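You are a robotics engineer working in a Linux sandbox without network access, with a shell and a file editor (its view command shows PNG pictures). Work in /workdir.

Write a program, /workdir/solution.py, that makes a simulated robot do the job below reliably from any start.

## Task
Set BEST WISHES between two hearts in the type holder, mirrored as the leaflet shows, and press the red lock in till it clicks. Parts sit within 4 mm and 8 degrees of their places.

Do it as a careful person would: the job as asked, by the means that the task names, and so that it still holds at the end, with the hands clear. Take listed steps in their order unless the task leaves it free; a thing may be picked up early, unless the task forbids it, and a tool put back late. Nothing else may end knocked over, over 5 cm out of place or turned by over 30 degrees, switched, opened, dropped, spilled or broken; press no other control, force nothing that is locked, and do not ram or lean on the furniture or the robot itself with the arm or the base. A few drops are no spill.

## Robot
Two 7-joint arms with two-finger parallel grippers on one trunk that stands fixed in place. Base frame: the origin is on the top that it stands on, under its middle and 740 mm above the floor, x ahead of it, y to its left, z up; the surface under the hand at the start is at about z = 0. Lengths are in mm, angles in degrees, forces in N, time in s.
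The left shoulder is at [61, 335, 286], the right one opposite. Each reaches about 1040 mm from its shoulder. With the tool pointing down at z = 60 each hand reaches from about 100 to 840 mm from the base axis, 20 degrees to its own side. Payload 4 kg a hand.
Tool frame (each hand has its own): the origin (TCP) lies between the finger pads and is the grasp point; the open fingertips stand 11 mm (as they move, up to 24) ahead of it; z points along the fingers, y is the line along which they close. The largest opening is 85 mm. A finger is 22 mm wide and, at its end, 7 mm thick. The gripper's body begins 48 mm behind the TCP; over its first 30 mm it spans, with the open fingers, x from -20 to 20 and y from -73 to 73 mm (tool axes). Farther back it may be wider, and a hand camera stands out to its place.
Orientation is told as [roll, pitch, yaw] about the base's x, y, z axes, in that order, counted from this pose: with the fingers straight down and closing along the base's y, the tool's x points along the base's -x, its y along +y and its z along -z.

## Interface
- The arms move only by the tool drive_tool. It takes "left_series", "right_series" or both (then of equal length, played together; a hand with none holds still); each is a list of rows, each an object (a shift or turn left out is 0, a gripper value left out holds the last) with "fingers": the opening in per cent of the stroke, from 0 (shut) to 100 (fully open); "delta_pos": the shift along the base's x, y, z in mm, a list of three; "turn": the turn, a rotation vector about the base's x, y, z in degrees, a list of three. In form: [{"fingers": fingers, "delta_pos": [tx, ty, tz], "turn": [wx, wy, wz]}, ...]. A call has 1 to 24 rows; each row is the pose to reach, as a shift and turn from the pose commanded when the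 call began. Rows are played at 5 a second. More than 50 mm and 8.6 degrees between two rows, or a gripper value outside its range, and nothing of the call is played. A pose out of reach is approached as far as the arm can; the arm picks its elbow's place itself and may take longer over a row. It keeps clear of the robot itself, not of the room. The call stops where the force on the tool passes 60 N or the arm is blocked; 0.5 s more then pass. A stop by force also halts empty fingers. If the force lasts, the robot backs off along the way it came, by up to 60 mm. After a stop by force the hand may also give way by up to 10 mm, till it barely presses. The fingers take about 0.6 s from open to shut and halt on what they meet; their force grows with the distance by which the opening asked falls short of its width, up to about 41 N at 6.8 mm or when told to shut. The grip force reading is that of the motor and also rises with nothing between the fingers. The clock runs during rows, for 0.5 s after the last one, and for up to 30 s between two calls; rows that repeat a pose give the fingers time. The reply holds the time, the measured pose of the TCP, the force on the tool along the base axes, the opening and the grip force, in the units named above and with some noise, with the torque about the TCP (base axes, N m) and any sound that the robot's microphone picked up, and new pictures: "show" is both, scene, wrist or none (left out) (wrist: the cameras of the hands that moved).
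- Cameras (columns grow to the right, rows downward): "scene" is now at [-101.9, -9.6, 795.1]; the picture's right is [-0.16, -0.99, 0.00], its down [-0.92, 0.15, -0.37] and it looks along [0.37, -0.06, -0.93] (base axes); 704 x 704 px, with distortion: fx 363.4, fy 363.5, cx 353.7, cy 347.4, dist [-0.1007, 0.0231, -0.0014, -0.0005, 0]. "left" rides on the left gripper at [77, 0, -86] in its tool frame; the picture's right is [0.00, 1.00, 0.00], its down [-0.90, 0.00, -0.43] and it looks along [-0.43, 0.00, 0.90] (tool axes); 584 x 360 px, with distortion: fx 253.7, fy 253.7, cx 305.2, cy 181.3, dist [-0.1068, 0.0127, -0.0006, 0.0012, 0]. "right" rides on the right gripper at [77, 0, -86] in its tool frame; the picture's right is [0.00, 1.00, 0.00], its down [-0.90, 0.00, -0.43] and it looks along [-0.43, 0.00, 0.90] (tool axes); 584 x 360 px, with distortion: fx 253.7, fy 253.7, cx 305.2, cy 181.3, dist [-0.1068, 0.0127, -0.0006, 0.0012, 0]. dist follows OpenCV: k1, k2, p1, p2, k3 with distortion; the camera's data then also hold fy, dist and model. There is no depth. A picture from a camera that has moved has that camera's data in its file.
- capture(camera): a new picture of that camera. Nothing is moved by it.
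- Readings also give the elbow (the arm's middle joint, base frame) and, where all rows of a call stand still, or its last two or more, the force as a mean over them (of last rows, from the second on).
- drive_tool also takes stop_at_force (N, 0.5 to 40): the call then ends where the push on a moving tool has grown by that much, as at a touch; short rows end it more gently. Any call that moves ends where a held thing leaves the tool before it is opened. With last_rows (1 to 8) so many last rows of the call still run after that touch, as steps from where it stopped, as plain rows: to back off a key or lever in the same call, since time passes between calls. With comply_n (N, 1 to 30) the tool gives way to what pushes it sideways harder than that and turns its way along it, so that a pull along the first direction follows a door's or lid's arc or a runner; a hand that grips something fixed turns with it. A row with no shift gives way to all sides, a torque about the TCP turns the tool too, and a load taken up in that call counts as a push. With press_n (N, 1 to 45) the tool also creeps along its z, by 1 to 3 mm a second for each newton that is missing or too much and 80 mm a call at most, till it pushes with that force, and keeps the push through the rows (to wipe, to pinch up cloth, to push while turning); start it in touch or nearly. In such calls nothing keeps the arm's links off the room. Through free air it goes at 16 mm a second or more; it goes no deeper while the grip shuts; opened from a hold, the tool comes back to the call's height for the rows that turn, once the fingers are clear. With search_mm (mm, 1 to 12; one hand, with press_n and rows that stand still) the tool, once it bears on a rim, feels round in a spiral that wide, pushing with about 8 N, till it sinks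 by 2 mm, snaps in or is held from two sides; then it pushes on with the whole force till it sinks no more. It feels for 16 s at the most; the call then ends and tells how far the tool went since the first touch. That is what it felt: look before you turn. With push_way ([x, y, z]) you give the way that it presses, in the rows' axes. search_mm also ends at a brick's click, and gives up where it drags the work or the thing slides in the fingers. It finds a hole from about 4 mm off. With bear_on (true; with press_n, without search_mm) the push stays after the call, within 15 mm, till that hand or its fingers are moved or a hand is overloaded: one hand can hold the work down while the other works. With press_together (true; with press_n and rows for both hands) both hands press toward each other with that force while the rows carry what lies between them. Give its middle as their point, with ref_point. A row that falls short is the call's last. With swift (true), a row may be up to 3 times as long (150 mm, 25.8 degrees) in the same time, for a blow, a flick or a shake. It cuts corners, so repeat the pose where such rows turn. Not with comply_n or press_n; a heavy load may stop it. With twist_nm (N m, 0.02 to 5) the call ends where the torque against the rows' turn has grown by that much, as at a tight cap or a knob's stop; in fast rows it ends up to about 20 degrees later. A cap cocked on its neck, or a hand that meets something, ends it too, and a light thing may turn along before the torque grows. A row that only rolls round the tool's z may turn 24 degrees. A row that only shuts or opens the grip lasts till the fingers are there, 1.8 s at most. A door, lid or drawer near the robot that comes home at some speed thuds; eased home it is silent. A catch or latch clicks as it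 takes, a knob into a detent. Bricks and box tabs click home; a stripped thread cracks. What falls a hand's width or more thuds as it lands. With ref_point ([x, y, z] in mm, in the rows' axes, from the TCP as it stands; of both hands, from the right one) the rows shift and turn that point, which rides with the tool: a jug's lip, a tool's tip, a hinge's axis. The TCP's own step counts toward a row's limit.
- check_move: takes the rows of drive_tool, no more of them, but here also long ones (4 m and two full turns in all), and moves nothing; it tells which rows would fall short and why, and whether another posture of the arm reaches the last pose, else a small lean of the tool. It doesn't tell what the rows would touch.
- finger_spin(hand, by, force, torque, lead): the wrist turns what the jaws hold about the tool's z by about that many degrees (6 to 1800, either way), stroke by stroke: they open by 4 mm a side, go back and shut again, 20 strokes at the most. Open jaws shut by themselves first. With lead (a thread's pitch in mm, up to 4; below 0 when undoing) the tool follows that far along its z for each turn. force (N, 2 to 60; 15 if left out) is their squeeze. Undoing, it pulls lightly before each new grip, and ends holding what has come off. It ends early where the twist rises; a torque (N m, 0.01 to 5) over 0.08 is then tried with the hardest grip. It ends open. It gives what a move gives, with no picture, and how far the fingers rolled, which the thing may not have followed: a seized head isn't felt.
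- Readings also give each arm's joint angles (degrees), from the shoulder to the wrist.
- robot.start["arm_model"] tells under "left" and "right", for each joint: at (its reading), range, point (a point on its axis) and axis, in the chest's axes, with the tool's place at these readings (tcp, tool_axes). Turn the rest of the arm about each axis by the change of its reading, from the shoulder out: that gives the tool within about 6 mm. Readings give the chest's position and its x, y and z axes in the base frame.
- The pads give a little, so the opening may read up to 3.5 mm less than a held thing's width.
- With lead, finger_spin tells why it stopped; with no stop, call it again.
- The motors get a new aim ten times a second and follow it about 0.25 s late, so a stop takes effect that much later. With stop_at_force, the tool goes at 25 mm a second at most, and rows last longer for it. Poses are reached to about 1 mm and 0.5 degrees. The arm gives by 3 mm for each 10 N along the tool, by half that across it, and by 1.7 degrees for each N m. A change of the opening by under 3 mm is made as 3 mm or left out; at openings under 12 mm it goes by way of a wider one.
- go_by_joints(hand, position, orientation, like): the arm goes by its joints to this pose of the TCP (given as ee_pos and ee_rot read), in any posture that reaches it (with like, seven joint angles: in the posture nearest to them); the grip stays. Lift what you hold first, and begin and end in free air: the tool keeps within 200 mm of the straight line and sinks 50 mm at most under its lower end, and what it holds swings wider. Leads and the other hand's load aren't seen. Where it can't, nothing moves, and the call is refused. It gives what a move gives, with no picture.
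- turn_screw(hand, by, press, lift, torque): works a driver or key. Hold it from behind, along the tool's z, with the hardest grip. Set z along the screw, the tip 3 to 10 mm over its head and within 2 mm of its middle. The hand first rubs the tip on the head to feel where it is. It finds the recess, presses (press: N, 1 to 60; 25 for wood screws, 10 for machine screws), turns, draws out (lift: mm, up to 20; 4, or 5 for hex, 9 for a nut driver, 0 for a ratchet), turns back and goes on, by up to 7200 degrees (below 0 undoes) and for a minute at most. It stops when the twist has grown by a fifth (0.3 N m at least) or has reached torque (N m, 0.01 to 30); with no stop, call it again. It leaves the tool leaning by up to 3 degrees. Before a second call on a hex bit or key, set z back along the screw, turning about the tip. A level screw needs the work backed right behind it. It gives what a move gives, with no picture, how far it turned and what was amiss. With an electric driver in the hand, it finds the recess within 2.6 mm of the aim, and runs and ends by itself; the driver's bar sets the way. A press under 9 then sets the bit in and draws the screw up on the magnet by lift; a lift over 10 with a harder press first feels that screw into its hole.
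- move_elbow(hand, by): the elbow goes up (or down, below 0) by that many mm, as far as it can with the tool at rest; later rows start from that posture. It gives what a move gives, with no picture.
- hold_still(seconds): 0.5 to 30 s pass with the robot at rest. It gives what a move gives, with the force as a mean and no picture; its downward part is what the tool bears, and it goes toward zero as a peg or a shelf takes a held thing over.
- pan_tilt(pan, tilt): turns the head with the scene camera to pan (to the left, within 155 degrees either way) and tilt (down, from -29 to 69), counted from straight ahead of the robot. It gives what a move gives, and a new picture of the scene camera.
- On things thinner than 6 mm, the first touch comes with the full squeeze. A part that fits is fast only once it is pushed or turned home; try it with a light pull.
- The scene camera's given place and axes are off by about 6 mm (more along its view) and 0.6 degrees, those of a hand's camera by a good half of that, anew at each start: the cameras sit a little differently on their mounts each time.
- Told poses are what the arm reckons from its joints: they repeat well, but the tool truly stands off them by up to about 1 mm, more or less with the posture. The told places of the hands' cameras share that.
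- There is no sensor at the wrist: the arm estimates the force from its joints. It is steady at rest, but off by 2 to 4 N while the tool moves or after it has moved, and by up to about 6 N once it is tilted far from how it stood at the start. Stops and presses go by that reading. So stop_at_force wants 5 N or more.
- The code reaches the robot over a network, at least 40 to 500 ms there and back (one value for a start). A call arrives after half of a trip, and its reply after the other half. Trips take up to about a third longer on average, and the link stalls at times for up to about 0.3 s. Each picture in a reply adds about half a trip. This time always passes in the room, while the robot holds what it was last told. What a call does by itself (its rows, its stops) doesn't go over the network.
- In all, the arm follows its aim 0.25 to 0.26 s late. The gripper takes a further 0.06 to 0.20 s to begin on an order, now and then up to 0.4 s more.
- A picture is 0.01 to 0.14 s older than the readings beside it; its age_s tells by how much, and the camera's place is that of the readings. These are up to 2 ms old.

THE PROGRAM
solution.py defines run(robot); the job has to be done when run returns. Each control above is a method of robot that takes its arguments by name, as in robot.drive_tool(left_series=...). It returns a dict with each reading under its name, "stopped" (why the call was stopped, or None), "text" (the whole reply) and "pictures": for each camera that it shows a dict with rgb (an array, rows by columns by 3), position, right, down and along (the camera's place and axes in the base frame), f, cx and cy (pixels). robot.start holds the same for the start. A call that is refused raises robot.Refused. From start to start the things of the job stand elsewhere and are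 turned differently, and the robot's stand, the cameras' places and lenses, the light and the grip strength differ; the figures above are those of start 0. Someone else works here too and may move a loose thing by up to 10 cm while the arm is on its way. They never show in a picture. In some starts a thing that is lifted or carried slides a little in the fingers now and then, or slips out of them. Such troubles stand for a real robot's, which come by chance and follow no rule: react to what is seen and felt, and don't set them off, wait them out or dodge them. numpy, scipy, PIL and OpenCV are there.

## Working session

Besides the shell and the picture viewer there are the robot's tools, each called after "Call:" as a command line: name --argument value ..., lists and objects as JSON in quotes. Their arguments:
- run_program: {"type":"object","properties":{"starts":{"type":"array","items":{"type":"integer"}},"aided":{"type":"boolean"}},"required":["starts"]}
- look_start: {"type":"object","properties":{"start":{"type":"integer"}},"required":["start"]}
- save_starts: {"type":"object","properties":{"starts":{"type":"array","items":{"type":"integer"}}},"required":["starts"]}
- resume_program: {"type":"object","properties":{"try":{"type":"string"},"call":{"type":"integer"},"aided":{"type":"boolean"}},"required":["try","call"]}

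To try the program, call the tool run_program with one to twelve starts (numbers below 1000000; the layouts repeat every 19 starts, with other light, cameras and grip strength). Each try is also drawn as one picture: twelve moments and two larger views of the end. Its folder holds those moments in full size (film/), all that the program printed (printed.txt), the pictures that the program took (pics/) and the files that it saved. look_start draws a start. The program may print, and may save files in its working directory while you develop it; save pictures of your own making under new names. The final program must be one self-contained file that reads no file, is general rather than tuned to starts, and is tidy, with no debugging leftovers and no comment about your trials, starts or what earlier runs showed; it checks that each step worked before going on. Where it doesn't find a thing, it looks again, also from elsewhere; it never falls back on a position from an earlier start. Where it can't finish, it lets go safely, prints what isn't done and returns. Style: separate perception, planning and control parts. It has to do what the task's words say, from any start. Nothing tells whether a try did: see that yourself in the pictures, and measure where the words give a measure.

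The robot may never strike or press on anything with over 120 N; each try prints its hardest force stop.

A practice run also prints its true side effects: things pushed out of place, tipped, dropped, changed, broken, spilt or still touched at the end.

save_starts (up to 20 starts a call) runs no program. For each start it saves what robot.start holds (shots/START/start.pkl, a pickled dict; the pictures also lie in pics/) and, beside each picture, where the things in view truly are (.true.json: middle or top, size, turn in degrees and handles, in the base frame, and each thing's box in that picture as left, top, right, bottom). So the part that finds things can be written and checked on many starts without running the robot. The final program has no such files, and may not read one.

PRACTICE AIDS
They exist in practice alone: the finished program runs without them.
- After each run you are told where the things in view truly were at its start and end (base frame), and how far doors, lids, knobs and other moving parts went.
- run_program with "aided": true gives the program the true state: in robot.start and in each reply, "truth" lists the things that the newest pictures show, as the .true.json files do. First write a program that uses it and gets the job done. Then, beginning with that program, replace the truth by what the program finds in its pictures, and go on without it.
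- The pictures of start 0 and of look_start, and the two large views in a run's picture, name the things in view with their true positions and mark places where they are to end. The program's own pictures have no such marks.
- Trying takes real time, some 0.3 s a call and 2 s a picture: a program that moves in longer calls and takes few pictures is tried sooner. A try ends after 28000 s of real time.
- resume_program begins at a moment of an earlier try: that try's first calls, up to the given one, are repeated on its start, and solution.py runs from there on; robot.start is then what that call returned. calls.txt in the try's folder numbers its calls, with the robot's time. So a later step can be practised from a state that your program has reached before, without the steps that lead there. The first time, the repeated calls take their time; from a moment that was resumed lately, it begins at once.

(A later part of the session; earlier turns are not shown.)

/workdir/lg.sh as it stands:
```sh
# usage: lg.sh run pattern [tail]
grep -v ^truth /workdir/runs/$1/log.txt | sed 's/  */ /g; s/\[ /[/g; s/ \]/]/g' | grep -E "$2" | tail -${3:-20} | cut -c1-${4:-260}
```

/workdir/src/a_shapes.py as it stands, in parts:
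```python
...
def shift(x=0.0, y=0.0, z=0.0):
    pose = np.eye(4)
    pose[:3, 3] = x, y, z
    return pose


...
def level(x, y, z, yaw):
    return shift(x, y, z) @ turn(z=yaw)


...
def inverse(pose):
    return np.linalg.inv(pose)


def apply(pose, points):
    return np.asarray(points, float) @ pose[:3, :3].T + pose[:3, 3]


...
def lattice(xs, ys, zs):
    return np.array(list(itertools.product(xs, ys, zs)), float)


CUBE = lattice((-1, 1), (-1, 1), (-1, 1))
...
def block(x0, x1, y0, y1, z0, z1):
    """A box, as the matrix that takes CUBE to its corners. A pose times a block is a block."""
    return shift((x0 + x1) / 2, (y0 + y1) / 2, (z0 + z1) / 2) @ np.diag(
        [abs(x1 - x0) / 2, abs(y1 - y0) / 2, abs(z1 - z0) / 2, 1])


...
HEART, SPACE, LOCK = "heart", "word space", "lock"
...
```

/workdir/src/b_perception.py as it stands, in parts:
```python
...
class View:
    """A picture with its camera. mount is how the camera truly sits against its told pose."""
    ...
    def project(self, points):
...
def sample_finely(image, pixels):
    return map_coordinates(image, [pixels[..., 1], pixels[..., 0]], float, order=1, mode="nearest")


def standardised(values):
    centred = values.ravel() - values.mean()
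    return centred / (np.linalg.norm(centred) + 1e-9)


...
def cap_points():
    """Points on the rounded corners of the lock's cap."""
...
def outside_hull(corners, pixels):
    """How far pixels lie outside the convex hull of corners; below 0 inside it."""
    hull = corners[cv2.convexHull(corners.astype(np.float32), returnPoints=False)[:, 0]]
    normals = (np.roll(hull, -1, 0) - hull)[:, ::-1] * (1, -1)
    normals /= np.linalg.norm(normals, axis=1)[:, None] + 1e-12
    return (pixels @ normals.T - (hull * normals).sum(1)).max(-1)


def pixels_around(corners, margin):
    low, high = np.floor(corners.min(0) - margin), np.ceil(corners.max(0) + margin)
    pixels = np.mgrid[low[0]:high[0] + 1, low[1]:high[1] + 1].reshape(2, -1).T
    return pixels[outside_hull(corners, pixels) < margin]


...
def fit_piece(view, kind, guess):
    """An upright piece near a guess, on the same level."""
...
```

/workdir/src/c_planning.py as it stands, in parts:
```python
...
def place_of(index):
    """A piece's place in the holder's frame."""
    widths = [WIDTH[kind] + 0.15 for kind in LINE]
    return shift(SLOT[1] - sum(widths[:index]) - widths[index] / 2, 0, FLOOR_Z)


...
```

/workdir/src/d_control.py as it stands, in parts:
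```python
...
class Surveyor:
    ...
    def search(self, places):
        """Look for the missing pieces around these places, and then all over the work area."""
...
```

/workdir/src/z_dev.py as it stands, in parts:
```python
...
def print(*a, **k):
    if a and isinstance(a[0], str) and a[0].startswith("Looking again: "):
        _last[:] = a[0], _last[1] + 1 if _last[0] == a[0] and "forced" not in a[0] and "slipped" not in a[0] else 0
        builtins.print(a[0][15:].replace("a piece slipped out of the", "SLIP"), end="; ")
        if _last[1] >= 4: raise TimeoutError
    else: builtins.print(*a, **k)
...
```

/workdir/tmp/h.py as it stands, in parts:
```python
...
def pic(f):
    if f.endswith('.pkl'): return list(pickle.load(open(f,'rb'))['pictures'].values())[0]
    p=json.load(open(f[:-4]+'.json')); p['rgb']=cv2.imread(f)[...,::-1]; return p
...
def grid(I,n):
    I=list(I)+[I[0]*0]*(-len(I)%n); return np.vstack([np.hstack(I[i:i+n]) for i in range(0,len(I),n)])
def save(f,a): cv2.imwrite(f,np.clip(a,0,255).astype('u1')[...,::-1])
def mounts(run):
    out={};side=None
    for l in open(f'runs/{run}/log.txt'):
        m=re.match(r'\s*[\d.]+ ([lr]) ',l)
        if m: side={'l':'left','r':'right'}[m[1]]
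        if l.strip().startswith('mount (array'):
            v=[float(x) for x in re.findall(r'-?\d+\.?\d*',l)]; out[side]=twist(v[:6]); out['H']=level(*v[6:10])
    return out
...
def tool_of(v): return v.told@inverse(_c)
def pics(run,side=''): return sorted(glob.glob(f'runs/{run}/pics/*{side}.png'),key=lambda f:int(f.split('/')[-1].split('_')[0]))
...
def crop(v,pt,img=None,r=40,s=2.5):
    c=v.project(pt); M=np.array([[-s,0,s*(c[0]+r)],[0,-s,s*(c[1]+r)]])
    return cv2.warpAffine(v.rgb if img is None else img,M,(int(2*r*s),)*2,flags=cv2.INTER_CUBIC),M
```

View /workdir/tmp/a.png

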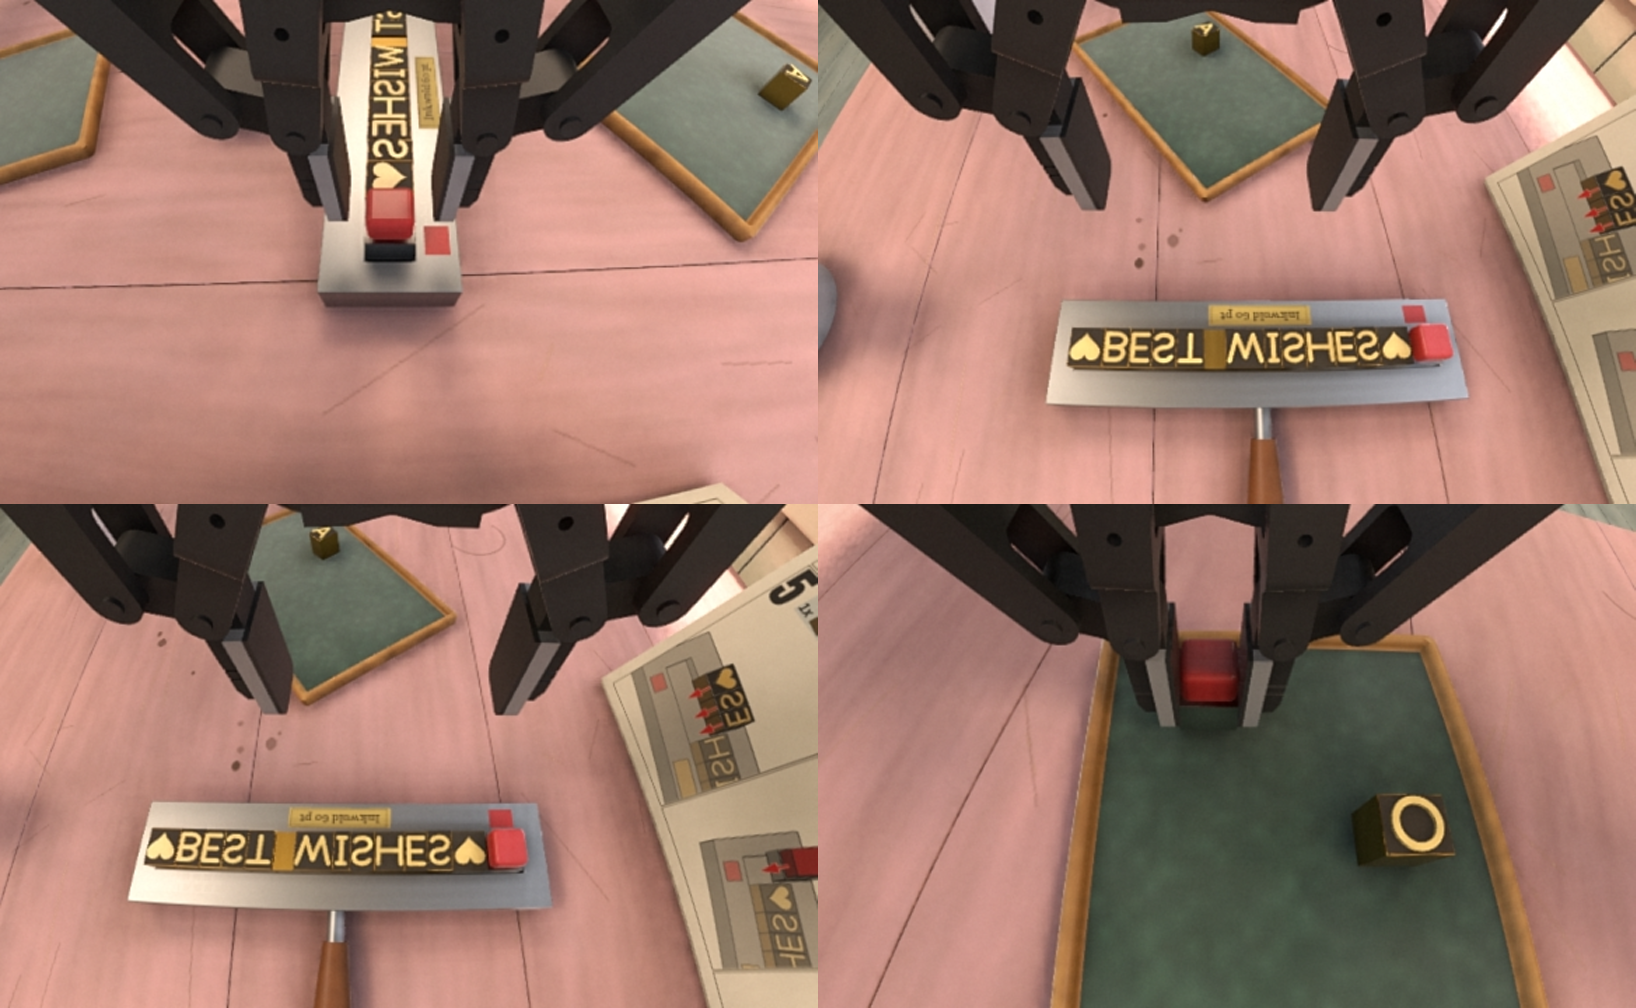

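```bash
cd /workdir && cat tmp/h.py; cat tmp/ed.py; sh lg.sh 017_start12 'piece stands|TROUBLE' 200 110 | head -70
```

```text
import sys,glob,json,pickle,time,re
import numpy as np
np.set_printoptions(precision=2,suppress=True,linewidth=170)
exec(''.join(open(f).read() for f in sorted(glob.glob('/workdir/src/[a-d]_*.py'))))
def pic(f):
    if f.endswith('.pkl'): return list(pickle.load(open(f,'rb'))['pictures'].values())[0]
    p=json.load(open(f[:-4]+'.json')); p['rgb']=cv2.imread(f)[...,::-1]; return p
def P(p): return None if p is None else np.r_[p[:3,3],yaw_of(p)]
def grid(I,n):
    I=list(I)+[I[0]*0]*(-len(I)%n); return np.vstack([np.hstack(I[i:i+n]) for i in range(0,len(I),n)])
def save(f,a): cv2.imwrite(f,np.clip(a,0,255).astype('u1')[...,::-1])
def mounts(run):
    out={};side=None
    for l in open(f'runs/{run}/log.txt'):
        m=re.match(r'\s*[\d.]+ ([lr]) ',l)
        if m: side={'l':'left','r':'right'}[m[1]]
        if l.strip().startswith('mount (array'):
            v=[float(x) for x in re.findall(r'-?\d+\.?\d*',l)]; out[side]=twist(v[:6]); out['H']=level(*v[6:10])
    return out
_c=np.eye(4); _c[:3,:3]=np.array([[0,1,0],[-.9028,0,-.43],[-.43,0,.9028]]).T; _c[:3,3]=76.8,0,-85.5
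def tool_of(v): return v.told@inverse(_c)
def pics(run,side=''): return sorted(glob.glob(f'runs/{run}/pics/*{side}.png'),key=lambda f:int(f.split('/')[-1].split('_')[0]))
def drop_files(): return sorted(glob.glob('/workdir/runs/*/D*.pkl'))
def load_drop(f):
    d=pickle.load(open(f,'rb')); V=[]
    for p,m,tool,w in d['shots']:
        V.append(View(p,m).without(tool@hand_blocks(round(w))[:7]))
    w=World([POST_BLOCK,shift(60,330)@POST_BLOCK,shift(60,-330)@POST_BLOCK],d['holder'],d['leaflet'],d['cases'],[Piece(*s) for s in d['stock']],d['count'])
    return d,V,w
def crop(v,pt,img=None,r=40,s=2.5):
    c=v.project(pt); M=np.array([[-s,0,s*(c[0]+r)],[0,-s,s*(c[1]+r)]])
    return cv2.warpAffine(v.rgb if img is None else img,M,(int(2*r*s),)*2,flags=cv2.INTER_CUBIC),M
def sub(f,*pairs):
    f={'a':'a_shapes','b':'b_perception','c':'c_planning','d':'d_control','z':'z_dev'}.get(f,f)
    if '/' not in f: f='/workdir/src/'+f+'.py'
    s=open(f).read()
    for a,b in pairs:
        if isinstance(a,tuple):
            i=s.index(a[0]); j=s.index(a[1],i) if a[1] else len(s); s=s[:i]+b+s[j:]
        else:
            assert a in s,(f,a)
            s=s.replace(a,b)
    open(f,'w').write(s)
 piece stands_in_place heart 0.984 d [-0.25 0.53 0.] [0. 0. -0.05] inH [95.58 0.53 12. -0.05]
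 piece stands_in_place B 0.96 d [0.01 0.2 0.] [0. 0. -1.48] inH [79.18 0.2 12. -1.48]
 piece stands_in_place E 0.92 d [-0.46 0.36 0.] [0. 0. -0.07] inH [65.57 0.36 12. -0.07]
 piece stands_in_place S 0.931 d [-0.28 0.29 0.] [0. 0. -0.27] inH [53.1 0.29 12. -0.27]
 piece stands_in_place T 0.926 d [0.06 0.44 0.] [0. 0. -0.52] inH [39.29 0.44 12. -0.52]
 piece stands_in_place word space 0.986 d [-0.07 -0.02 0.] [0. 0. -0.3] inH [26.01 -0.02 12. -0.3]
TROUBLE 6 a piece slipped out of the right hand
 piece stands_in_place W 0.673 d [-0.26 0.29 0.] [0. 0. -2.19] inH [9.67 0.29 12. -2.19]
TROUBLE 7 the W is not seen in its place
 piece stands_in_place word space 0.855 d [1.06 0.93 0.] [0. 0. -2.34] inH [27.14 0.93 12. -2.34]
 piece stands_in_place I 0.91 d [-0.27 0.31 0.] [0. 0. -1.58] inH [-5.5 0.31 12. -1.58]
 piece stands_in_place S 0.911 d [-0.45 0.44 0.] [0. 0. -0.7] inH [-16.83 0.44 12. -0.7]
 piece stands_in_place H 0.922 d [-0.06 0.06 0.] [0. 0. 0.45] inH [-31.08 0.06 12. 0.45]
 piece stands_in_place E 0.961 d [-0.69 0.34 0.] [0. 0. -0.3] inH [-45.86 0.34 12. -0.3]
TROUBLE 11 the S is not where it was
 piece stands_in_place word space 0.887 d [0.81 0.25 0.] [0. 0. -1.45] inH [26.88 0.25 12. -1.45]
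 piece stands_in_place S 0.934 d [-0.16 -0.25 0.] [0. 0. 0.86] inH [-57.99 -0.25 12. 0.86]
 piece stands_in_place heart 0.96 d [-0.47 0.01 0.] [0. 0. -1.12] inH [-74.45 0.01 12. -1.12]
 piece stands_in_place lock 0.656 d [-0.94 0.07 0.] [0. 0. 0.39] inH [-94.56 0.07 12. 0.39]
TROUBLE 14 the lock is not seen in its place
 piece stands_in_place word space 0.836 d [1.1 1.03 0.] [0. 0. -0.48] inH [27.17 1.03 12. -0.48]
 piece stands_in_place W 0.955 d [1.09 0.56 0.] [0. 0. -0.51] inH [11.02 0.56 12. -0.51]
 piece stands_in_place I 0.96 d [1.35 0.43 0.] [0. 0. -0.39] inH [-3.87 0.43 12. -0.39]
 piece stands_in_place S 0.951 d [1.63 0.46 0.] [0. 0. 0.17] inH [-14.74 0.46 12. 0.17]
 piece stands_in_place H 0.961 d [1.69 0.44 0.] [0. 0. -0.05] inH [-29.33 0.44 12. -0.05]
 piece stands_in_place E 0.933 d [1.93 0.44 0.] [0. 0. -0.18] inH [-43.25 0.44 12. -0.18]
 piece stands_in_place S 0.963 d [2. 0.04 0.] [0. 0. 1.] inH [-55.82 0.04 12. 1.]
 piece stands_in_place heart 0.984 d [2.33 0.31 0.] [0. 0. -1.] inH [-71.65 0.31 12. -1.]
 piece stands_in_place lock 0.915 d [4.12 0.47 0.] [0. 0. 1.21] inH [-89.5 0.47 12. 1.21]
 piece stands_in_place lock 0.881 d [3.62 0.16 0.] [0. 0. 0.61] inH [-90. 0.16 12. 0.61]
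 piece stands_in_place word space 0.842 d [1.09 0.07 0.] [0. 0. -2.65] inH [27.17 0.07 12. -2.65]
 piece stands_in_place I 0.964 d [1.25 0.48 0.] [0. 0. -0.3] inH [-3.97 0.48 12. -0.3]
 piece stands_in_place S 0.958 d [1.42 0.57 0.] [0. 0. 0.61] inH [-14.96 0.57 12. 0.61]
 piece stands_in_place H 0.964 d [1.55 0.52 0.] [0. 0. 0.24] inH [-29.48 0.52 12. 0.24]
 piece stands_in_place E 0.938 d [1.77 0.56 0.] [0. 0. -0.77] inH [-43.41 0.56 12. -0.77]
 piece stands_in_place S 0.965 d [1.72 0.22 0.] [0. 0. -0.75] inH [-56.11 0.22 12. -0.75]
 piece stands_in_place heart 0.986 d [2. 0.43 0.] [0. 0. -0.51] inH [-71.97 0.43 12. -0.51]
TROUBLE 13 the lock did not go down to its place
 piece stands_in_place word space 0.872 d [1.21 0.71 0.] [0. 0. -2.15] inH [27.29 0.71 12. -2.15]
 piece stands_in_place I 0.963 d [1.21 0.11 0.] [0. 0. -0.3] inH [-4.01 0.11 12. -0.3]
 piece stands_in_place S 0.954 d [1.48 0.22 0.] [0. 0. -0.17] inH [-14.89 0.22 12. -0.17]
 piece stands_in_place H 0.963 d [1.51 0.27 0.] [0. 0. -0.41] inH [-29.52 0.27 12. -0.41]
 piece stands_in_place E 0.93 d [1.67 0.2 0.] [0. 0. -0.04] inH [-43.5 0.2 12. -0.04]
 piece stands_in_place S 0.958 d [1.78 -0.18 0.] [0. 0. 1.59] inH [-56.04 -0.18 12. 1.59]
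 piece stands_in_place heart 0.987 d [2.03 0.07 0.] [0. 0. -1.34] inH [-71.95 0.07 12. -1.34]
 piece stands_in_place word space 0.856 d [1.04 -0.1 0.] [0. 0. -1.07] inH [27.11 -0.1 12. -1.07]
 piece stands_in_place I 0.966 d [1.2 0.1 0.] [0. 0. -0.16] inH [-4.02 0.1 12. -0.16]
 piece stands_in_place S 0.955 d [1.4 0.17 0.] [0. 0. 0.33] inH [-14.98 0.17 12. 0.33]
 piece stands_in_place H 0.967 d [1.47 0.07 0.] [0. 0. 0.01] inH [-29.55 0.07 12. 0.01]
 piece stands_in_place E 0.941 d [1.65 0.16 0.] [0. 0. -0.53] inH [-43.52 0.16 12. -0.53]
 piece stands_in_place S 0.966 d [1.76 -0.25 0.] [0. 0. -0.34] inH [-56.07 -0.25 12. -0.34]
 piece stands_in_place heart 0.987 d [1.95 -0.06 0.] [0. 0. -0.23] inH [-72.02 -0.06 12. -0.23]
 piece stands_in_place lock 0.649 d [0.32 0.08 0.] [0. 0. -0.46] inH [-93.31 0.08 12. -0.46]
TROUBLE 14 the lock is not seen in its place
 piece stands_in_place word space 0.834 d [1.19 0.58 0.] [0. 0. -0.76] inH [27.27 0.58 12. -0.76]
 piece stands_in_place I 0.968 d [1.24 0.02 0.] [0. 0. -0.13] inH [-3.98 0.02 12. -0.13]
 piece stands_in_place S 0.95 d [1.48 0.06 0.] [0. 0. 0.13] inH [-14.89 0.06 12. 0.13]
 piece stands_in_place H 0.963 d [1.54 0.04 0.] [0. 0. -0.3] inH [-29.48 0.04 12. -0.3]
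 piece stands_in_place E 0.939 d [1.73 0.06 0.] [0. 0. 0.25] inH [-43.45 0.06 12. 0.25]
 piece stands_in_place S 0.964 d [1.75 -0.35 0.] [0. 0. 1.82] inH [-56.07 -0.35 12. 1.82]
 piece stands_in_place heart 0.985 d [2.01 -0.17 0.] [0. 0. -0.82] inH [-71.97 -0.17 12. -0.82]
 piece stands_in_place lock 0.914 d [3.77 0.21 0.] [0. 0. 1.75] inH [-89.85 0.21 12. 1.75]
 piece stands_in_place lock 0.894 d [3.6 0.46 0.] [0. 0. 1.29] inH [-90.02 0.46 12. 1.29]
TROUBLE 13 the lock did not go down to its place
 piece stands_in_place word space 0.842 d [0.79 -0.11 0.] [0. 0. -2.71] inH [26.86 -0.11 12. -2.71]
 piece stands_in_place H 0.964 d [1.23 0.18 0.] [0. 0. 0.08] inH [-29.79 0.18 12. 0.08]
 piece stands_in_place E 0.942 d [1.37 0.4 0.] [0. 0. -0.8] inH [-43.81 0.4 12. -0.8]
 piece stands_in_place S 0.957 d [1.35 -0.08 0.] [0. 0. -0.23] inH [-56.48 -0.08 12. -0.23]
 piece stands_in_place heart 0.986 d [1.69 0.29 0.] [0. 0. -1.05] inH [-72.29 0.29 12. -1.05]
TROUBLE 13 the lock is not where it was
```

```bash
cd /workdir && cat > ln.sh <<'E'
# usage: ln.sh run line before after [width]
sed -n "$(($2-$3)),$(($2+$4))p" /workdir/runs/$1/log.txt | sed 's/  */ /g; s/\[ /[/g; s/ \]/]/g; s/<try_to_set//; s/<set_next//; s/ j \[[^]]*\]//; s/(right hand): the force on the tool changed.*//; s/(left hand): the force on the tool changed.*//' | cut -c1-${5:-200}
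E
sh ln.sh 017_start9 419 17 0; echo; sh ln.sh 017_start9 483 17 0 | grep -vE 'holder|arrive'; echo; sh ln.sh 017_start12 552 17 0| grep -vE 'holder|arrive'; echo; sh ln.sh 017_start12 723 17 0| grep -vE 'holder|arrive'; echo; sh ln.sh 017_start4 102 16 8; echo;  sh ln.sh 017_start4 308 16 0| grep -vE 'holder|arrive'; sh ln.sh 017_start4 478 3 0; sh ln.sh 017_start12 232 3 0
```

```text
 868.3 r arrive<travel<pick 28 [398.1 -306.8 78.8 107.9] err [-1.07 -0.02 -0.2] F [0.5 -0.6 0.5] w 35.9 
 look right pick 95
 piece pick lock 0.968 d [2.03 -0.17 0.] [0. 0. 1.39] inH [63.3 -303.41 6. -71.3]
 873.1 r feel_to<take<pick 15 [399.2 -308.6 40.3 108.9] err [-0.38 0.18 0.3] F [0.1 0.8 -0.3] w 35.9 {'stop_at_force': 9} 
 875.2 r set_jaws<take<pick 4 [399.6 -308.4 39.9 109.] err [0.02 0.38 -0.1] F [1. -0.1 -0.3] w 20.7 
 look right pick 96
 piece pick lock 0.843 d [1.62 -0.98 -0.] [-0. 0. 1.27] inH [63.02 -305.27 6.01 -70.36]
 878.5 r arrive<move<pick 7 [399.3 -308.5 79.2 109.] err [-0.28 0.28 0.2] F [0.6 0.5 -1.2] w 20.7 
 884.0 r arrive<travel<insert 23 [233. -8.1 78.4 -179.7] err [-0.49 -0.01 -0.5] F [0.4 0.1 -0.5] w 20.7 
 look right confirm_holder<insert 97
 holder [332.25 -7.66 0. 1.09] [-1.34 0.33 0. 0.46]
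 886.6 r arrive<move<insert 4 [232.2 -8.1 78.8 -179.2] err [0.05 0.47 -0.1] F [1.5 0.5 -1.4] w 20.7 
 889.0 r feel_to<insert 7 [231.5 -8.5 60.8 -179.2] err [-0.65 0.07 -0.1] F [0.4 -0.7 0.2] w 20.7 {'stop_at_force': 9} 
 look right confirm_holder<insert 98
 holder [332.3 -7.57 0. 1.12] [0.05 0.08 0. 0.03]
 893.3 r insert 15 [235.5 -5.4 52.9 -179.37] err [1.32 0.62 5.02] F [3.3 0.1 -1.2] w 20.7 {'stop_at_force': 7} ["stopped in row 13 
 897.1 r insert 13 [232.7 -8.8 53.8 -178.7] err [-2. -0.31 7.18] F [0. 1. 0.5] w 20.7 {'stop_at_force': 14} ["stopped in row 13 
TROUBLE 13 the lock did not go down to its place

STEP done w 13
 look right pick 110
 piece pick lock 0.966 d [2.31 0.16 0.] [0. 0. 0.79] inH [61.74 -305.43 6. -70.98]
1036.7 r feel_to<take<pick 15 [399.6 -309.9 39.6 110.1] err [0.17 -0.46 -0.4] F [0.3 0.7 -0.1] w 35.9 {'stop_at_force': 9} 
1038.7 r set_jaws<take<pick 4 [399.6 -309.8 39.8 110.1] err [0.17 -0.36 -0.2] F [0.3 0.2 -0.7] w 20.7 
 look right pick 111
 piece pick lock 0.859 d [1.51 -0.56 0.] [-0. -0. 0.12] inH [61.78 -307.01 6. -70.93]
1050.6 r feel_to<insert 7 [233.6 -9.2 60.6 -179.1] err [0.38 -0.31 -0.2] F [1.2 0. -1.1] w 20.7 {'stop_at_force': 9} 
1054.8 r insert 15 [236. -5.6 54.2 -179.17] err [1.11 0.73 6.34] F [4. 1. -0.3] w 20.7 {'stop_at_force': 7} ["stopped in row 12 
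1057.9 r insert 13 [234.2 -8.6 54.6 -178.6] err [-1.21 0.19 6.76] F [-0.1 0.4 0.6] w 20.7 {'stop_at_force': 14} ["stopped in row 11 
TROUBLE 13 the lock did not go down to its place

STEP done w 13
 look right pick 126
 piece pick lock 0.991 d [1.12 0.27 0.] [0. 0. 0.67] inH [-172.58 10.38 0. -27.72]
 943.2 r feel_to<take<pick 16 [523.4 -44. 34. -30.] err [0.27 0.02 -0.] F [-0.8 0.1 1.6] w 36.0 {'stop_at_force': 9} 
 945.1 r set_jaws<take<pick 4 [523.4 -44. 34.2 -30.] err [0.27 0.02 0.2] F [-0.7 0.2 2.1] w 20.7 
 look right pick 127
 piece pick lock 0.933 d [1.67 0.52 0.] [0. 0. -0.86] inH [-170.93 9.93 0. -28.71]
 952.1 r feel_to<insert 8 [448.7 -29.6 61.4 -2.3] err [-0.2 -0.15 0.2] F [-2.3 1.3 1.] w 20.7 {'stop_at_force': 9} 
 955.2 r insert 15 [446.2 -26.5 55.1 -2.05] err [-0.87 0.44 6.84] F [0.2 0.9 1.2] w 20.7 {'stop_at_force': 7} ["stopped in row 11 
 958.4 r insert 13 [448.2 -28.9 55.1 -2.4] err [1.7 0.56 6.36] F [-1.1 2.2 12.] w 20.7 {'stop_at_force': 14} 
TROUBLE 13 the lock did not go down to its place

STEP done w 13
 look right pick 161
 piece pick lock 0.969 d [-1.48 0.13 0.] [0. 0. 0.57] inH [-89.46 -0.19 12. -179.93]
1233.4 r feel_to<take<pick 13 [437.4 -29.7 46.2 -2.1] err [0.37 0.29 0.2] F [0.1 2.4 0.7] w 35.7 {'stop_at_force': 9} 
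1235.2 r set_jaws<take<pick 4 [437.5 -29.6 46.4 -2.1] err [0.47 0.39 0.4] F [0.4 2.8 0.7] w 20.7 
 look right pick 162
 piece pick lock 0.604 d [-0.69 -0.38 0.] [0. -0. -1.18] inH [-88.95 -0.35 12.01 178.91]
1248.3 r feel_to<insert 8 [447. -30.2 61.3 177.5] err [0.06 0. -0.1] F [-0.3 0.6 1.3] w 20.7 {'stop_at_force': 9} 
1251.3 r insert 15 [444.8 -32.6 56.7 177.2] err [-0.06 -0.04 8.16] F [-0.8 -1.4 0.8] w 20.7 {'stop_at_force': 7} ["stopped in row 11 
1254.5 r insert 13 [446.3 -29.8 55.3 177.5] err [1.79 0.16 5.04] F [-2.9 -2.7 10.3] w 20.7 {'stop_at_force': 14} 
TROUBLE 13 the lock did not go down to its place

STEP done set_next 2
 165.9 r arrive<travel<pick 23 [452.1 175.1 79. -66.4] err [-0.24 -0.43 0.] F [0.6 -0.8 1.3] w 36.0 
 look right pick 24
 piece pick E 0.962 d [-0.98 -0.3 0.] [0. 0. 0.04] inH [-115.58 -226.3 6. 111.79]
 169.6 r feel_to<take<pick 15 [452.1 176.9 40.1 -66.4] err [0.44 0.6 0.1] F [0.6 0.2 0.5] w 36.0 {'stop_at_force': 9} 
 171.4 r set_jaws<take<pick 4 [452.2 176.9 40.2 -66.4] err [0.54 0.6 0.2] F [0.6 0.1 0.4] w 21.2 
 look right pick 25
 piece pick E 0.915 d [0.13 -0.64 0.] [0. 0. 0.94] inH [-115.47 -226.26 5.98 112.43]
 173.6 r arrive<move<pick 7 [452.1 176.7 79.3 -66.4] err [0.44 0.4 0.3] F [1.6 0.2 2.] w 21.2 
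 178.8 r arrive<travel<insert 23 [292.4 -62. 79.5 -178.] err [-0.02 0.24 0.3] F [2.9 -0.9 -0.7] w 20.8 
 look right confirm_holder<insert 26
 holder [347.15 -59.74 0. -177.8] [-0.21 0.15 0. 0.08]
 181.1 r feel_to<insert 8 [292.8 -62.2 60.3 -178.] err [0.15 0.27 -0.9] F [2.6 0.9 1.3] w 20.8 {'stop_at_force': 9} 
 look right confirm_holder<insert 27
 holder [347.31 -59.65 0. -177.89] [-0.17 -0.08 0. -0.09]
 183.4 r insert 15 [293.6 -64.4 59.4 -177.95] err [0.7 0.43 11.16] F [2.6 0. -0.3] w 20.8 {'stop_at_force': 7} ["stopped in row 7 
TROUBLE 2 the E did not find the slot's rim
STEP done set_next 2
 185.2 r arrive<move<rise 6 [292.3 -65. 85.1 -177.95] err [-1.3 -0.6 -0.3] F [1.8 -1.5 -0.9] w 20.8 
 190.6 r arrive<travel<put_down 23 [451.3 176.2 84.9 -66.1] err [-0.36 -0.1 -0.1] F [1.6 0.5 0.7] w 20.8 
 193.9 r feel_to<put_down<let_go 14 [451.1 175.9 47.5 -66.1] err [-0.56 -0.4 1.5] F [0.9 2.7 2.9] w 20.8 {'stop_at_force': 9} 
 195.6 r touch<put_down<let_go 8 [451.1 175.8 47.5 -66.1] err [-0.56 -0.5 10.5] F [0.9 2.5 1.1] w 20.8 {'stop_at_force': 6} ["stopped in row 5 
 197.2 r set_jaws<release<put_down 4 [451.1 175.8 47.5 -66.1] err [0. 0. 0.] F [1.2 2.9 0.4] w 30.0 
 199.0 r arrive<move<rise 6 [451.4 176.6 74.7 -66.1] err [0.3 0.8 0.16] F [0.8 2.3 0.2] w 30.0 
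 202.3 r arrive<travel<look_from 13 [318.7 -98.6 139.8 -88.] err [-0.03 0.13 -0.2] F [1. 0.7 1.1] w 70.0 

STEP done set_next 5
 look right pick 75
 piece pick word space 0.965 d [-1.92 -0.32 0.] [0. 0. 0.34] inH [-24.69 -305.43 6. 111.99]
 562.6 r feel_to<take<pick 14 [357.1 252.4 40.2 -65.9] err [-0.38 -0.05 0.2] F [3.4 0.6 0.1] w 36.0 {'stop_at_force': 9} 
 564.2 r set_jaws<take<pick 4 [357. 252.4 40.1 -65.9] err [-0.48 -0.05 0.1] F [3.2 0.5 0.] w 20.8 
 look right pick 76
 piece pick word space 0.936 d [-0.32 -0.36 -0.] [0. -0. 0.31] inH [-23.67 -305.43 5.99 112.23]
 573.7 r feel_to<insert 7 [331.9 -60.1 60.8 -177.7] err [-0.38 0.43 -0.3] F [1.5 1.2 -0.6] w 20.8 {'stop_at_force': 9} 
 575.8 r insert 15 [331.3 -63.4 59.7 -177.94] err [-0.8 -0.42 11.51] F [1. 1. 2.] w 20.8 {'stop_at_force': 7} ["stopped in row 6 
TROUBLE 5 the word space did not find the slot's rim
 936.5 l arrive<move<rise 6 [338.9 -59.6 74.8 -178.1] err [0.11 0.34 0.3] F [-1.8 -0.1 -0.9] w 30.0 
 look left insert 118
 piece stands_in_place W 0.719 d [-1.07 -0.34 0.] [0. 0. -1.56] inH [8.86 -0.34 12. -1.56]
TROUBLE 7 the W is not seen in its place
 412.6 r arrive<move<rise 6 [339.7 -26.5 74.2 177.9] err [-0.16 -0.31 -0.3] F [0. 0.7 0.9] w 30.0 
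 look right insert 59
 piece stands_in_place W 0.673 d [-0.26 0.29 0.] [0. 0. -2.19] inH [9.67 0.29 12. -2.19]
TROUBLE 7 the W is not seen in its place
```

```bash
cd /workdir && sh ln.sh 017_start12 470 0 22 | grep -E "look |FALLEN" ; cat > tmp/c1.py <<'E'
from h import *
r='017_start12'; M=mounts(r); fs=[f for f in pics(r) if not f.split('/')[-1].startswith('000')]
H=level(349.42,-26.34,0,177.82); I=[]
for n in (108,109,110,113,114,115,116,117):
    f=fs[n-1]; v=View(pic(f),M['left' if 'left' in f else 'right'])
    pose=H@shift(-91.4,0,12)
    im,A=crop(v,apply(pose,(0,0,24)),r=48,s=4)
    im=np.clip(im*1.2,0,255).astype('u1').copy()
    for pts,c in((cap_points(),(0,255,0)),(apply(block(-10,10,-10.5,10.5,8,20),CUBE),(0,200,255))):
        p=v.project(apply(pose,pts))@A[:,:2].T+A[:,2]
        cv2.polylines(im,[cv2.convexHull((p*16).astype('i4'))],True,c,1,cv2.LINE_AA,4)
    I.append(im)
save('tmp/a.png',grid(I,4))
E
python3 tmp/c1.py
```

```text
 look right look_from<inspect<search 114
 look right look_from<inspect<search 115
 look right look_from<inspect<search 116
 look right look_from<inspect<search 117
 FALLEN 5 ['lock'] [442. -29. 15.] -> ('lock', [442.3, -30.1, 25.5], 'zaxis', [-0.14, 0.01, 0.99], 88, 0.3, False) [('heart type', [421.0, -29.0, 24.0], 0, 178.0), ('spring lock', [441.0, -29.0, 28.0]
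```

View /workdir/tmp/a.png

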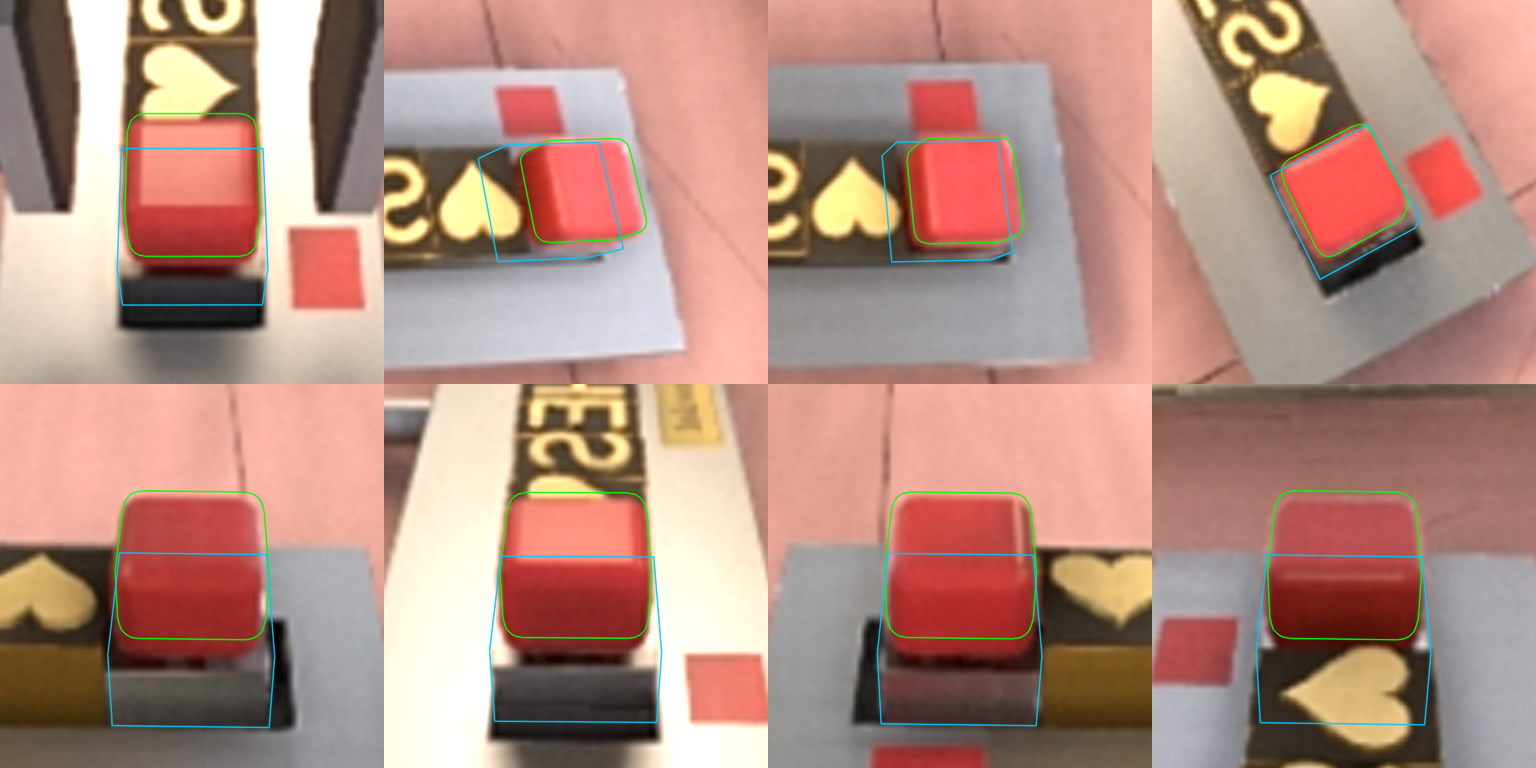

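```bash
cd /workdir && cat > tmp/c2.py <<'E'
from h import *
r='017_start12'; M=mounts(r); fs=[f for f in pics(r) if not f.split('/')[-1].startswith('000')]
H=level(349.42,-26.34,0,177.82)
V=[View(pic(fs[n-1]),M['left' if 'left' in fs[n-1] else 'right']) for n in (108,109,110,113,114,115,116,117)]
def cp(w,d,z0,z1,R):
    x,y=w/2-R,d/2-R
    ways=lattice((0,.5,1),(0,.5,1),(0,.5,1))[1:]; ways*=R/np.linalg.norm(ways,axis=1)[:,None]
    return np.concatenate([c+ways*s for c,s in zip(lattice((-x,x),(-y,y),(z0+R,z1-R)),CUBE)])
p=np.array([-91.4,0,0,18,18,17.5,31.5,2.5])
for it in range(2):
    pose=H@level(p[0],p[1],12,p[2])
    PX=[pixels_around(v.project(apply(pose,cp(*p[3:]))),5) for v in V]
    PX=[px[outside_hull(v.project(apply(pose,cp(*p[3:]))),px)>-4] for v,px in zip(V,PX)]
    S=[standardised(np.clip(sample_finely(v.chroma[...,0],px),0.16,0.3)) for v,px in zip(V,PX)]
    def err(q):
        pose=H@level(q[0],q[1],12,q[2])
        return np.concatenate([s-standardised(expit(-outside_hull(v.project(apply(pose,cp(*q[3:]))),px)/.6)) for v,px,s in list(zip(V,PX,S))[1:]])
    f=least_squares(err,p); p=f.x; print(p,f.cost)
I=[]
for v in V:
    pose=H@level(p[0],p[1],12,p[2])
    im,A=crop(v,apply(pose,(0,0,24)),r=40,s=4.5)
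    im=np.clip(im*1.2,0,255).astype('u1').copy()
    for pts,c in((cp(*p[3:]),(0,255,0)),(apply(block(-10,10,-10.5,10.5,17,17),CUBE),(0,200,255))):
        q=v.project(apply(pose,pts))@A[:,:2].T+A[:,2]
        cv2.polylines(im,[cv2.convexHull((q*16).astype('i4'))],True,c,1,cv2.LINE_AA,4)
    I.append(im)
I+=[crop(v,apply(pose,(0,0,24)),np.dstack([v.chroma[...,0]*600]*3),r=40,s=4.5)[0].clip(0,255).astype('u1') for v in (V[0],V[2],V[4],V[5])]
save('tmp/a.png',grid(I,4))
E
python3 tmp/c2.py
```

```text
[-90.97   0.01  -0.58  17.24  18.29  15.88  31.08   3.4 ] 0.885640367869957
[-90.97   0.01  -0.59  17.26  18.32  15.84  31.11   3.43] 0.9043382683496921
```

View /workdir/tmp/a.png

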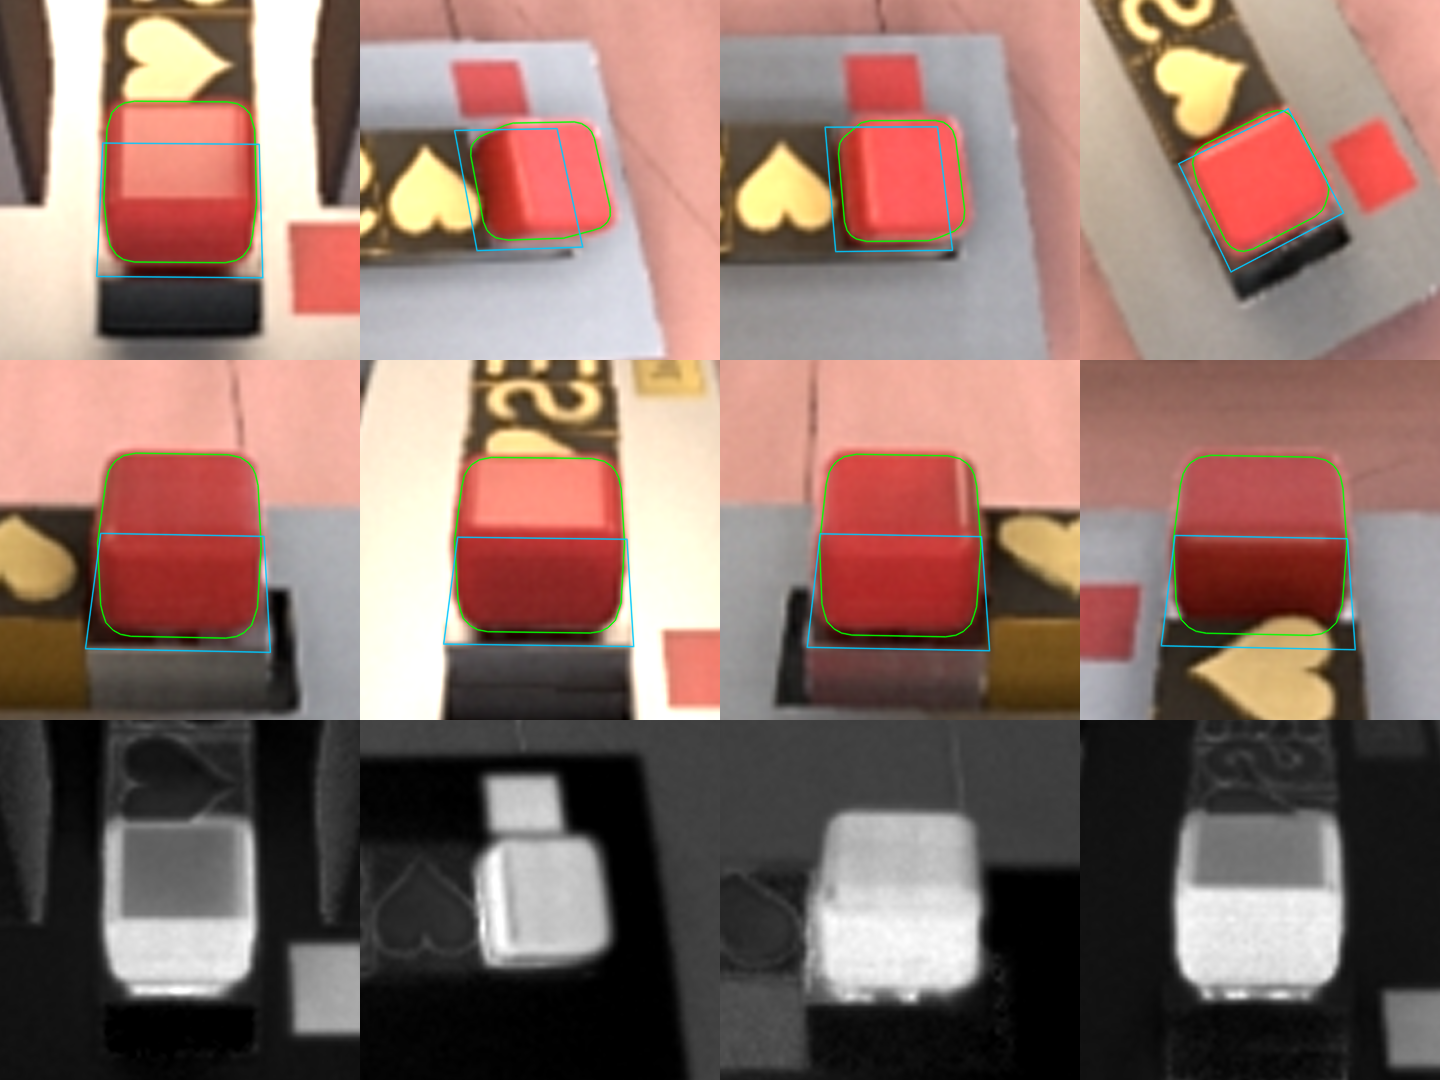

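```bash
cd /workdir && cat > tmp/c3.py <<'E'
from h import *
import h
# collect all logged lock fits: (run, who, picture, guess pose)
D=[]
for lf in sorted(glob.glob('runs/01*/log.txt')+glob.glob('runs/00[7-9]*/log.txt')):
    r=lf.split('/')[1]; M=mounts(r); fs=[f for f in pics(r) if not f.split('/')[-1].startswith('000')]; H=None; n=None; first=True
    for l in open(lf):
        m=re.match(r'\s*look (left|right) \S+ (\d+)',l)
        if m: side,n=m[1],int(m[2])
        m=re.match(r'\s*holder \[([^]]*)\]',l)
        if m: H=level(*map(float,m[1].split()))
        if n is None or n>len(fs) or side not in M or side not in fs[n-1]: continue
        m=re.search(r"\('lock', \[([^]]*)\], [\d.]+\)",l)
        if m and l.strip().startswith('found'): far=(r,'far',fs[n-1],M[side],level(*map(float,m[1].split(','))))
        m=re.match(r'\s*piece pick lock.*inH \[([^]]*)\]',l)
        if m:
            v=list(map(float,m[1].split()))
            if abs(v[2]-6)<1:
                if first: D.append([far]); 
                D[-1].append((r,'pick',fs[n-1],M[side],H@level(v[0],v[1],6,v[3]))); first=len(D[-1])==3
D=[d for d in D if len(d)==3]
pickle.dump(D,open('tmp/locks.pkl','wb')); print(len(D),[d[0][0] for d in D])
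E
python3 tmp/c3.py; cat > tmp/c4.py <<'E'
from h import *
import h
D=pickle.load(open('tmp/locks.pkl','rb'))
def cp(w,d,z0,z1,R):
    x,y=w/2-R,d/2-R
    ways=lattice((0,.5,1),(0,.5,1),(0,.5,1))[1:]; ways*=R/np.linalg.norm(ways,axis=1)[:,None]
    return np.concatenate([c+ways*s for c,s in zip(lattice((-x,x),(-y,y),(z0+R,z1-R)),CUBE)])
VV=[[View(pic(e[2]),e[3]) for e in d] for d in D]
for par in ((18,18,20,32,2.5),(18,19,17,32,2.5),(18,19,16,32,3),(18,19,16,31.5,3),(18,19,15,32,3)):
    pts=cp(*par); h.cap_points=lambda: pts; R=[]
    for d,V in zip(D,VV):
        g=d[1][4]; T=inverse(tool_of(V[2]))
        F=[fit_piece(v,LOCK,fit_piece(v,LOCK,g).pose) for v in V]
        x=[(T@f.pose)[0,3] for f in F]
        R.append([x[1]-x[0],x[2]-x[0]]+[f.score for f in F])
    R=np.array(R); print(par,R.mean(0),R.std(0),R.min(0))
I=[]
for d,V in list(zip(D,VV))[:6]:
  for v in V[1:]:
    pose=fit_piece(v,LOCK,d[1][4]).pose
    im,A=crop(v,apply(pose,(0,0,24)),r=42,s=3); im=np.clip(im*1.6,0,255).astype('u1').copy()
    q=v.project(apply(pose,pts))@A[:,:2].T+A[:,2]
    cv2.polylines(im,[cv2.convexHull((q*16).astype('i4'))],True,(0,255,0),1,cv2.LINE_AA,4); I.append(im)
save('tmp/a.png',grid(I,6))
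E
python3 tmp/c4.py
```

```text
6 ['010_start10', '017_start1', '017_start12', '017_start4', '017_start9', '017_start9']
(18, 18, 20, 32, 2.5) [2.15 3.86 0.98 0.98 0.83] [1.35 1.32 0.02 0.01 0.06] [0.1  2.12 0.93 0.97 0.73]
(18, 19, 17, 32, 2.5) [1.11 2.   0.95 0.95 0.84] [0.84 0.76 0.03 0.01 0.05] [-0.37  0.85  0.89  0.94  0.75]
(18, 19, 16, 32, 3) [0.73 1.56 0.96 0.96 0.84] [0.63 0.61 0.03 0.   0.06] [-0.45  0.67  0.9   0.95  0.75]
(18, 19, 16, 31.5, 3) [0.5  1.31 0.96 0.96 0.85] [0.51 0.52 0.02 0.   0.06] [-0.48  0.58  0.91  0.96  0.75]
(18, 19, 15, 32, 3) [0.38 1.11 0.95 0.95 0.83] [0.48 0.53 0.03 0.   0.06] [-0.59  0.42  0.88  0.94  0.73]
```

View /workdir/tmp/a.png

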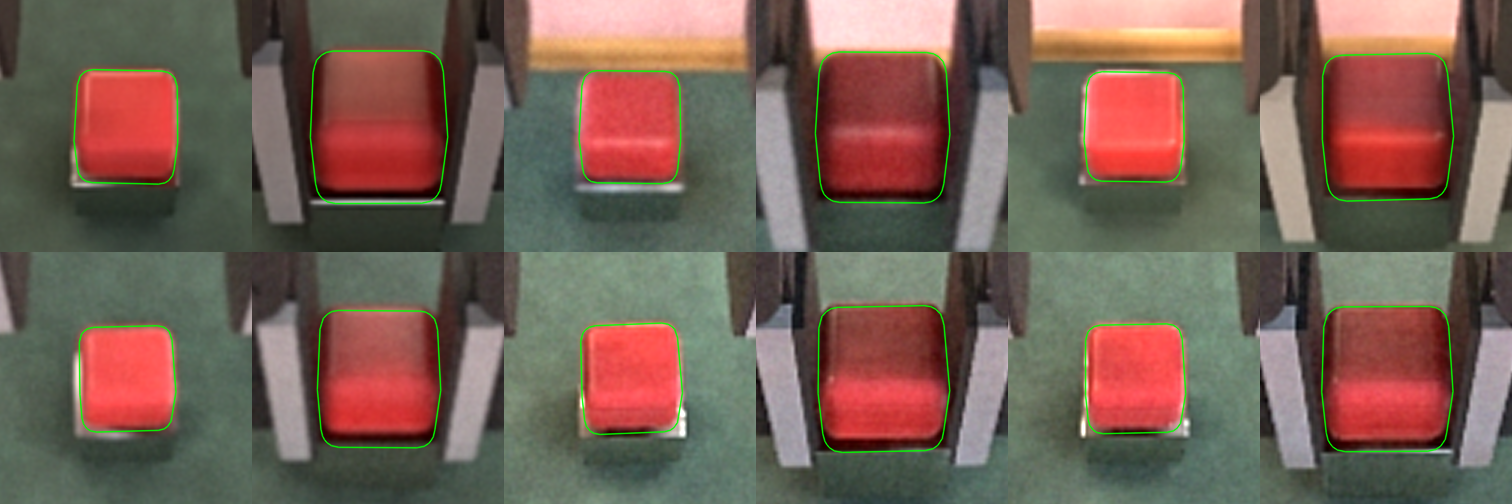

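```bash
cd /workdir && cat > tmp/c5.py <<'E'
from h import *
I=[]
for r,n,H in (('017_start12',59,level(349.3,-26.2,0,177.8)),('017_start4',118,level(347.3,-59.65,0,-177.9))):
    M=mounts(r); fs=[f for f in pics(r) if not f.split('/')[-1].startswith('000')]
    v=View(pic(fs[n-1]),M['left' if 'left' in fs[n-1] else 'right']); pose=H@place_of(6)
    print(fit_piece(v,'W',pose).score)
    I+=[crop(v,apply(pose,(0,0,22)),r=45,s=4)[0],crop(v,apply(pose,(0,0,22)),np.dstack([v.gold*2.5]*3),r=45,s=4)[0]]
save('tmp/a.png',grid(I,4))
E
python3 tmp/c5.py
```

```text
0.6727053496518359
0.7190421934809121
```

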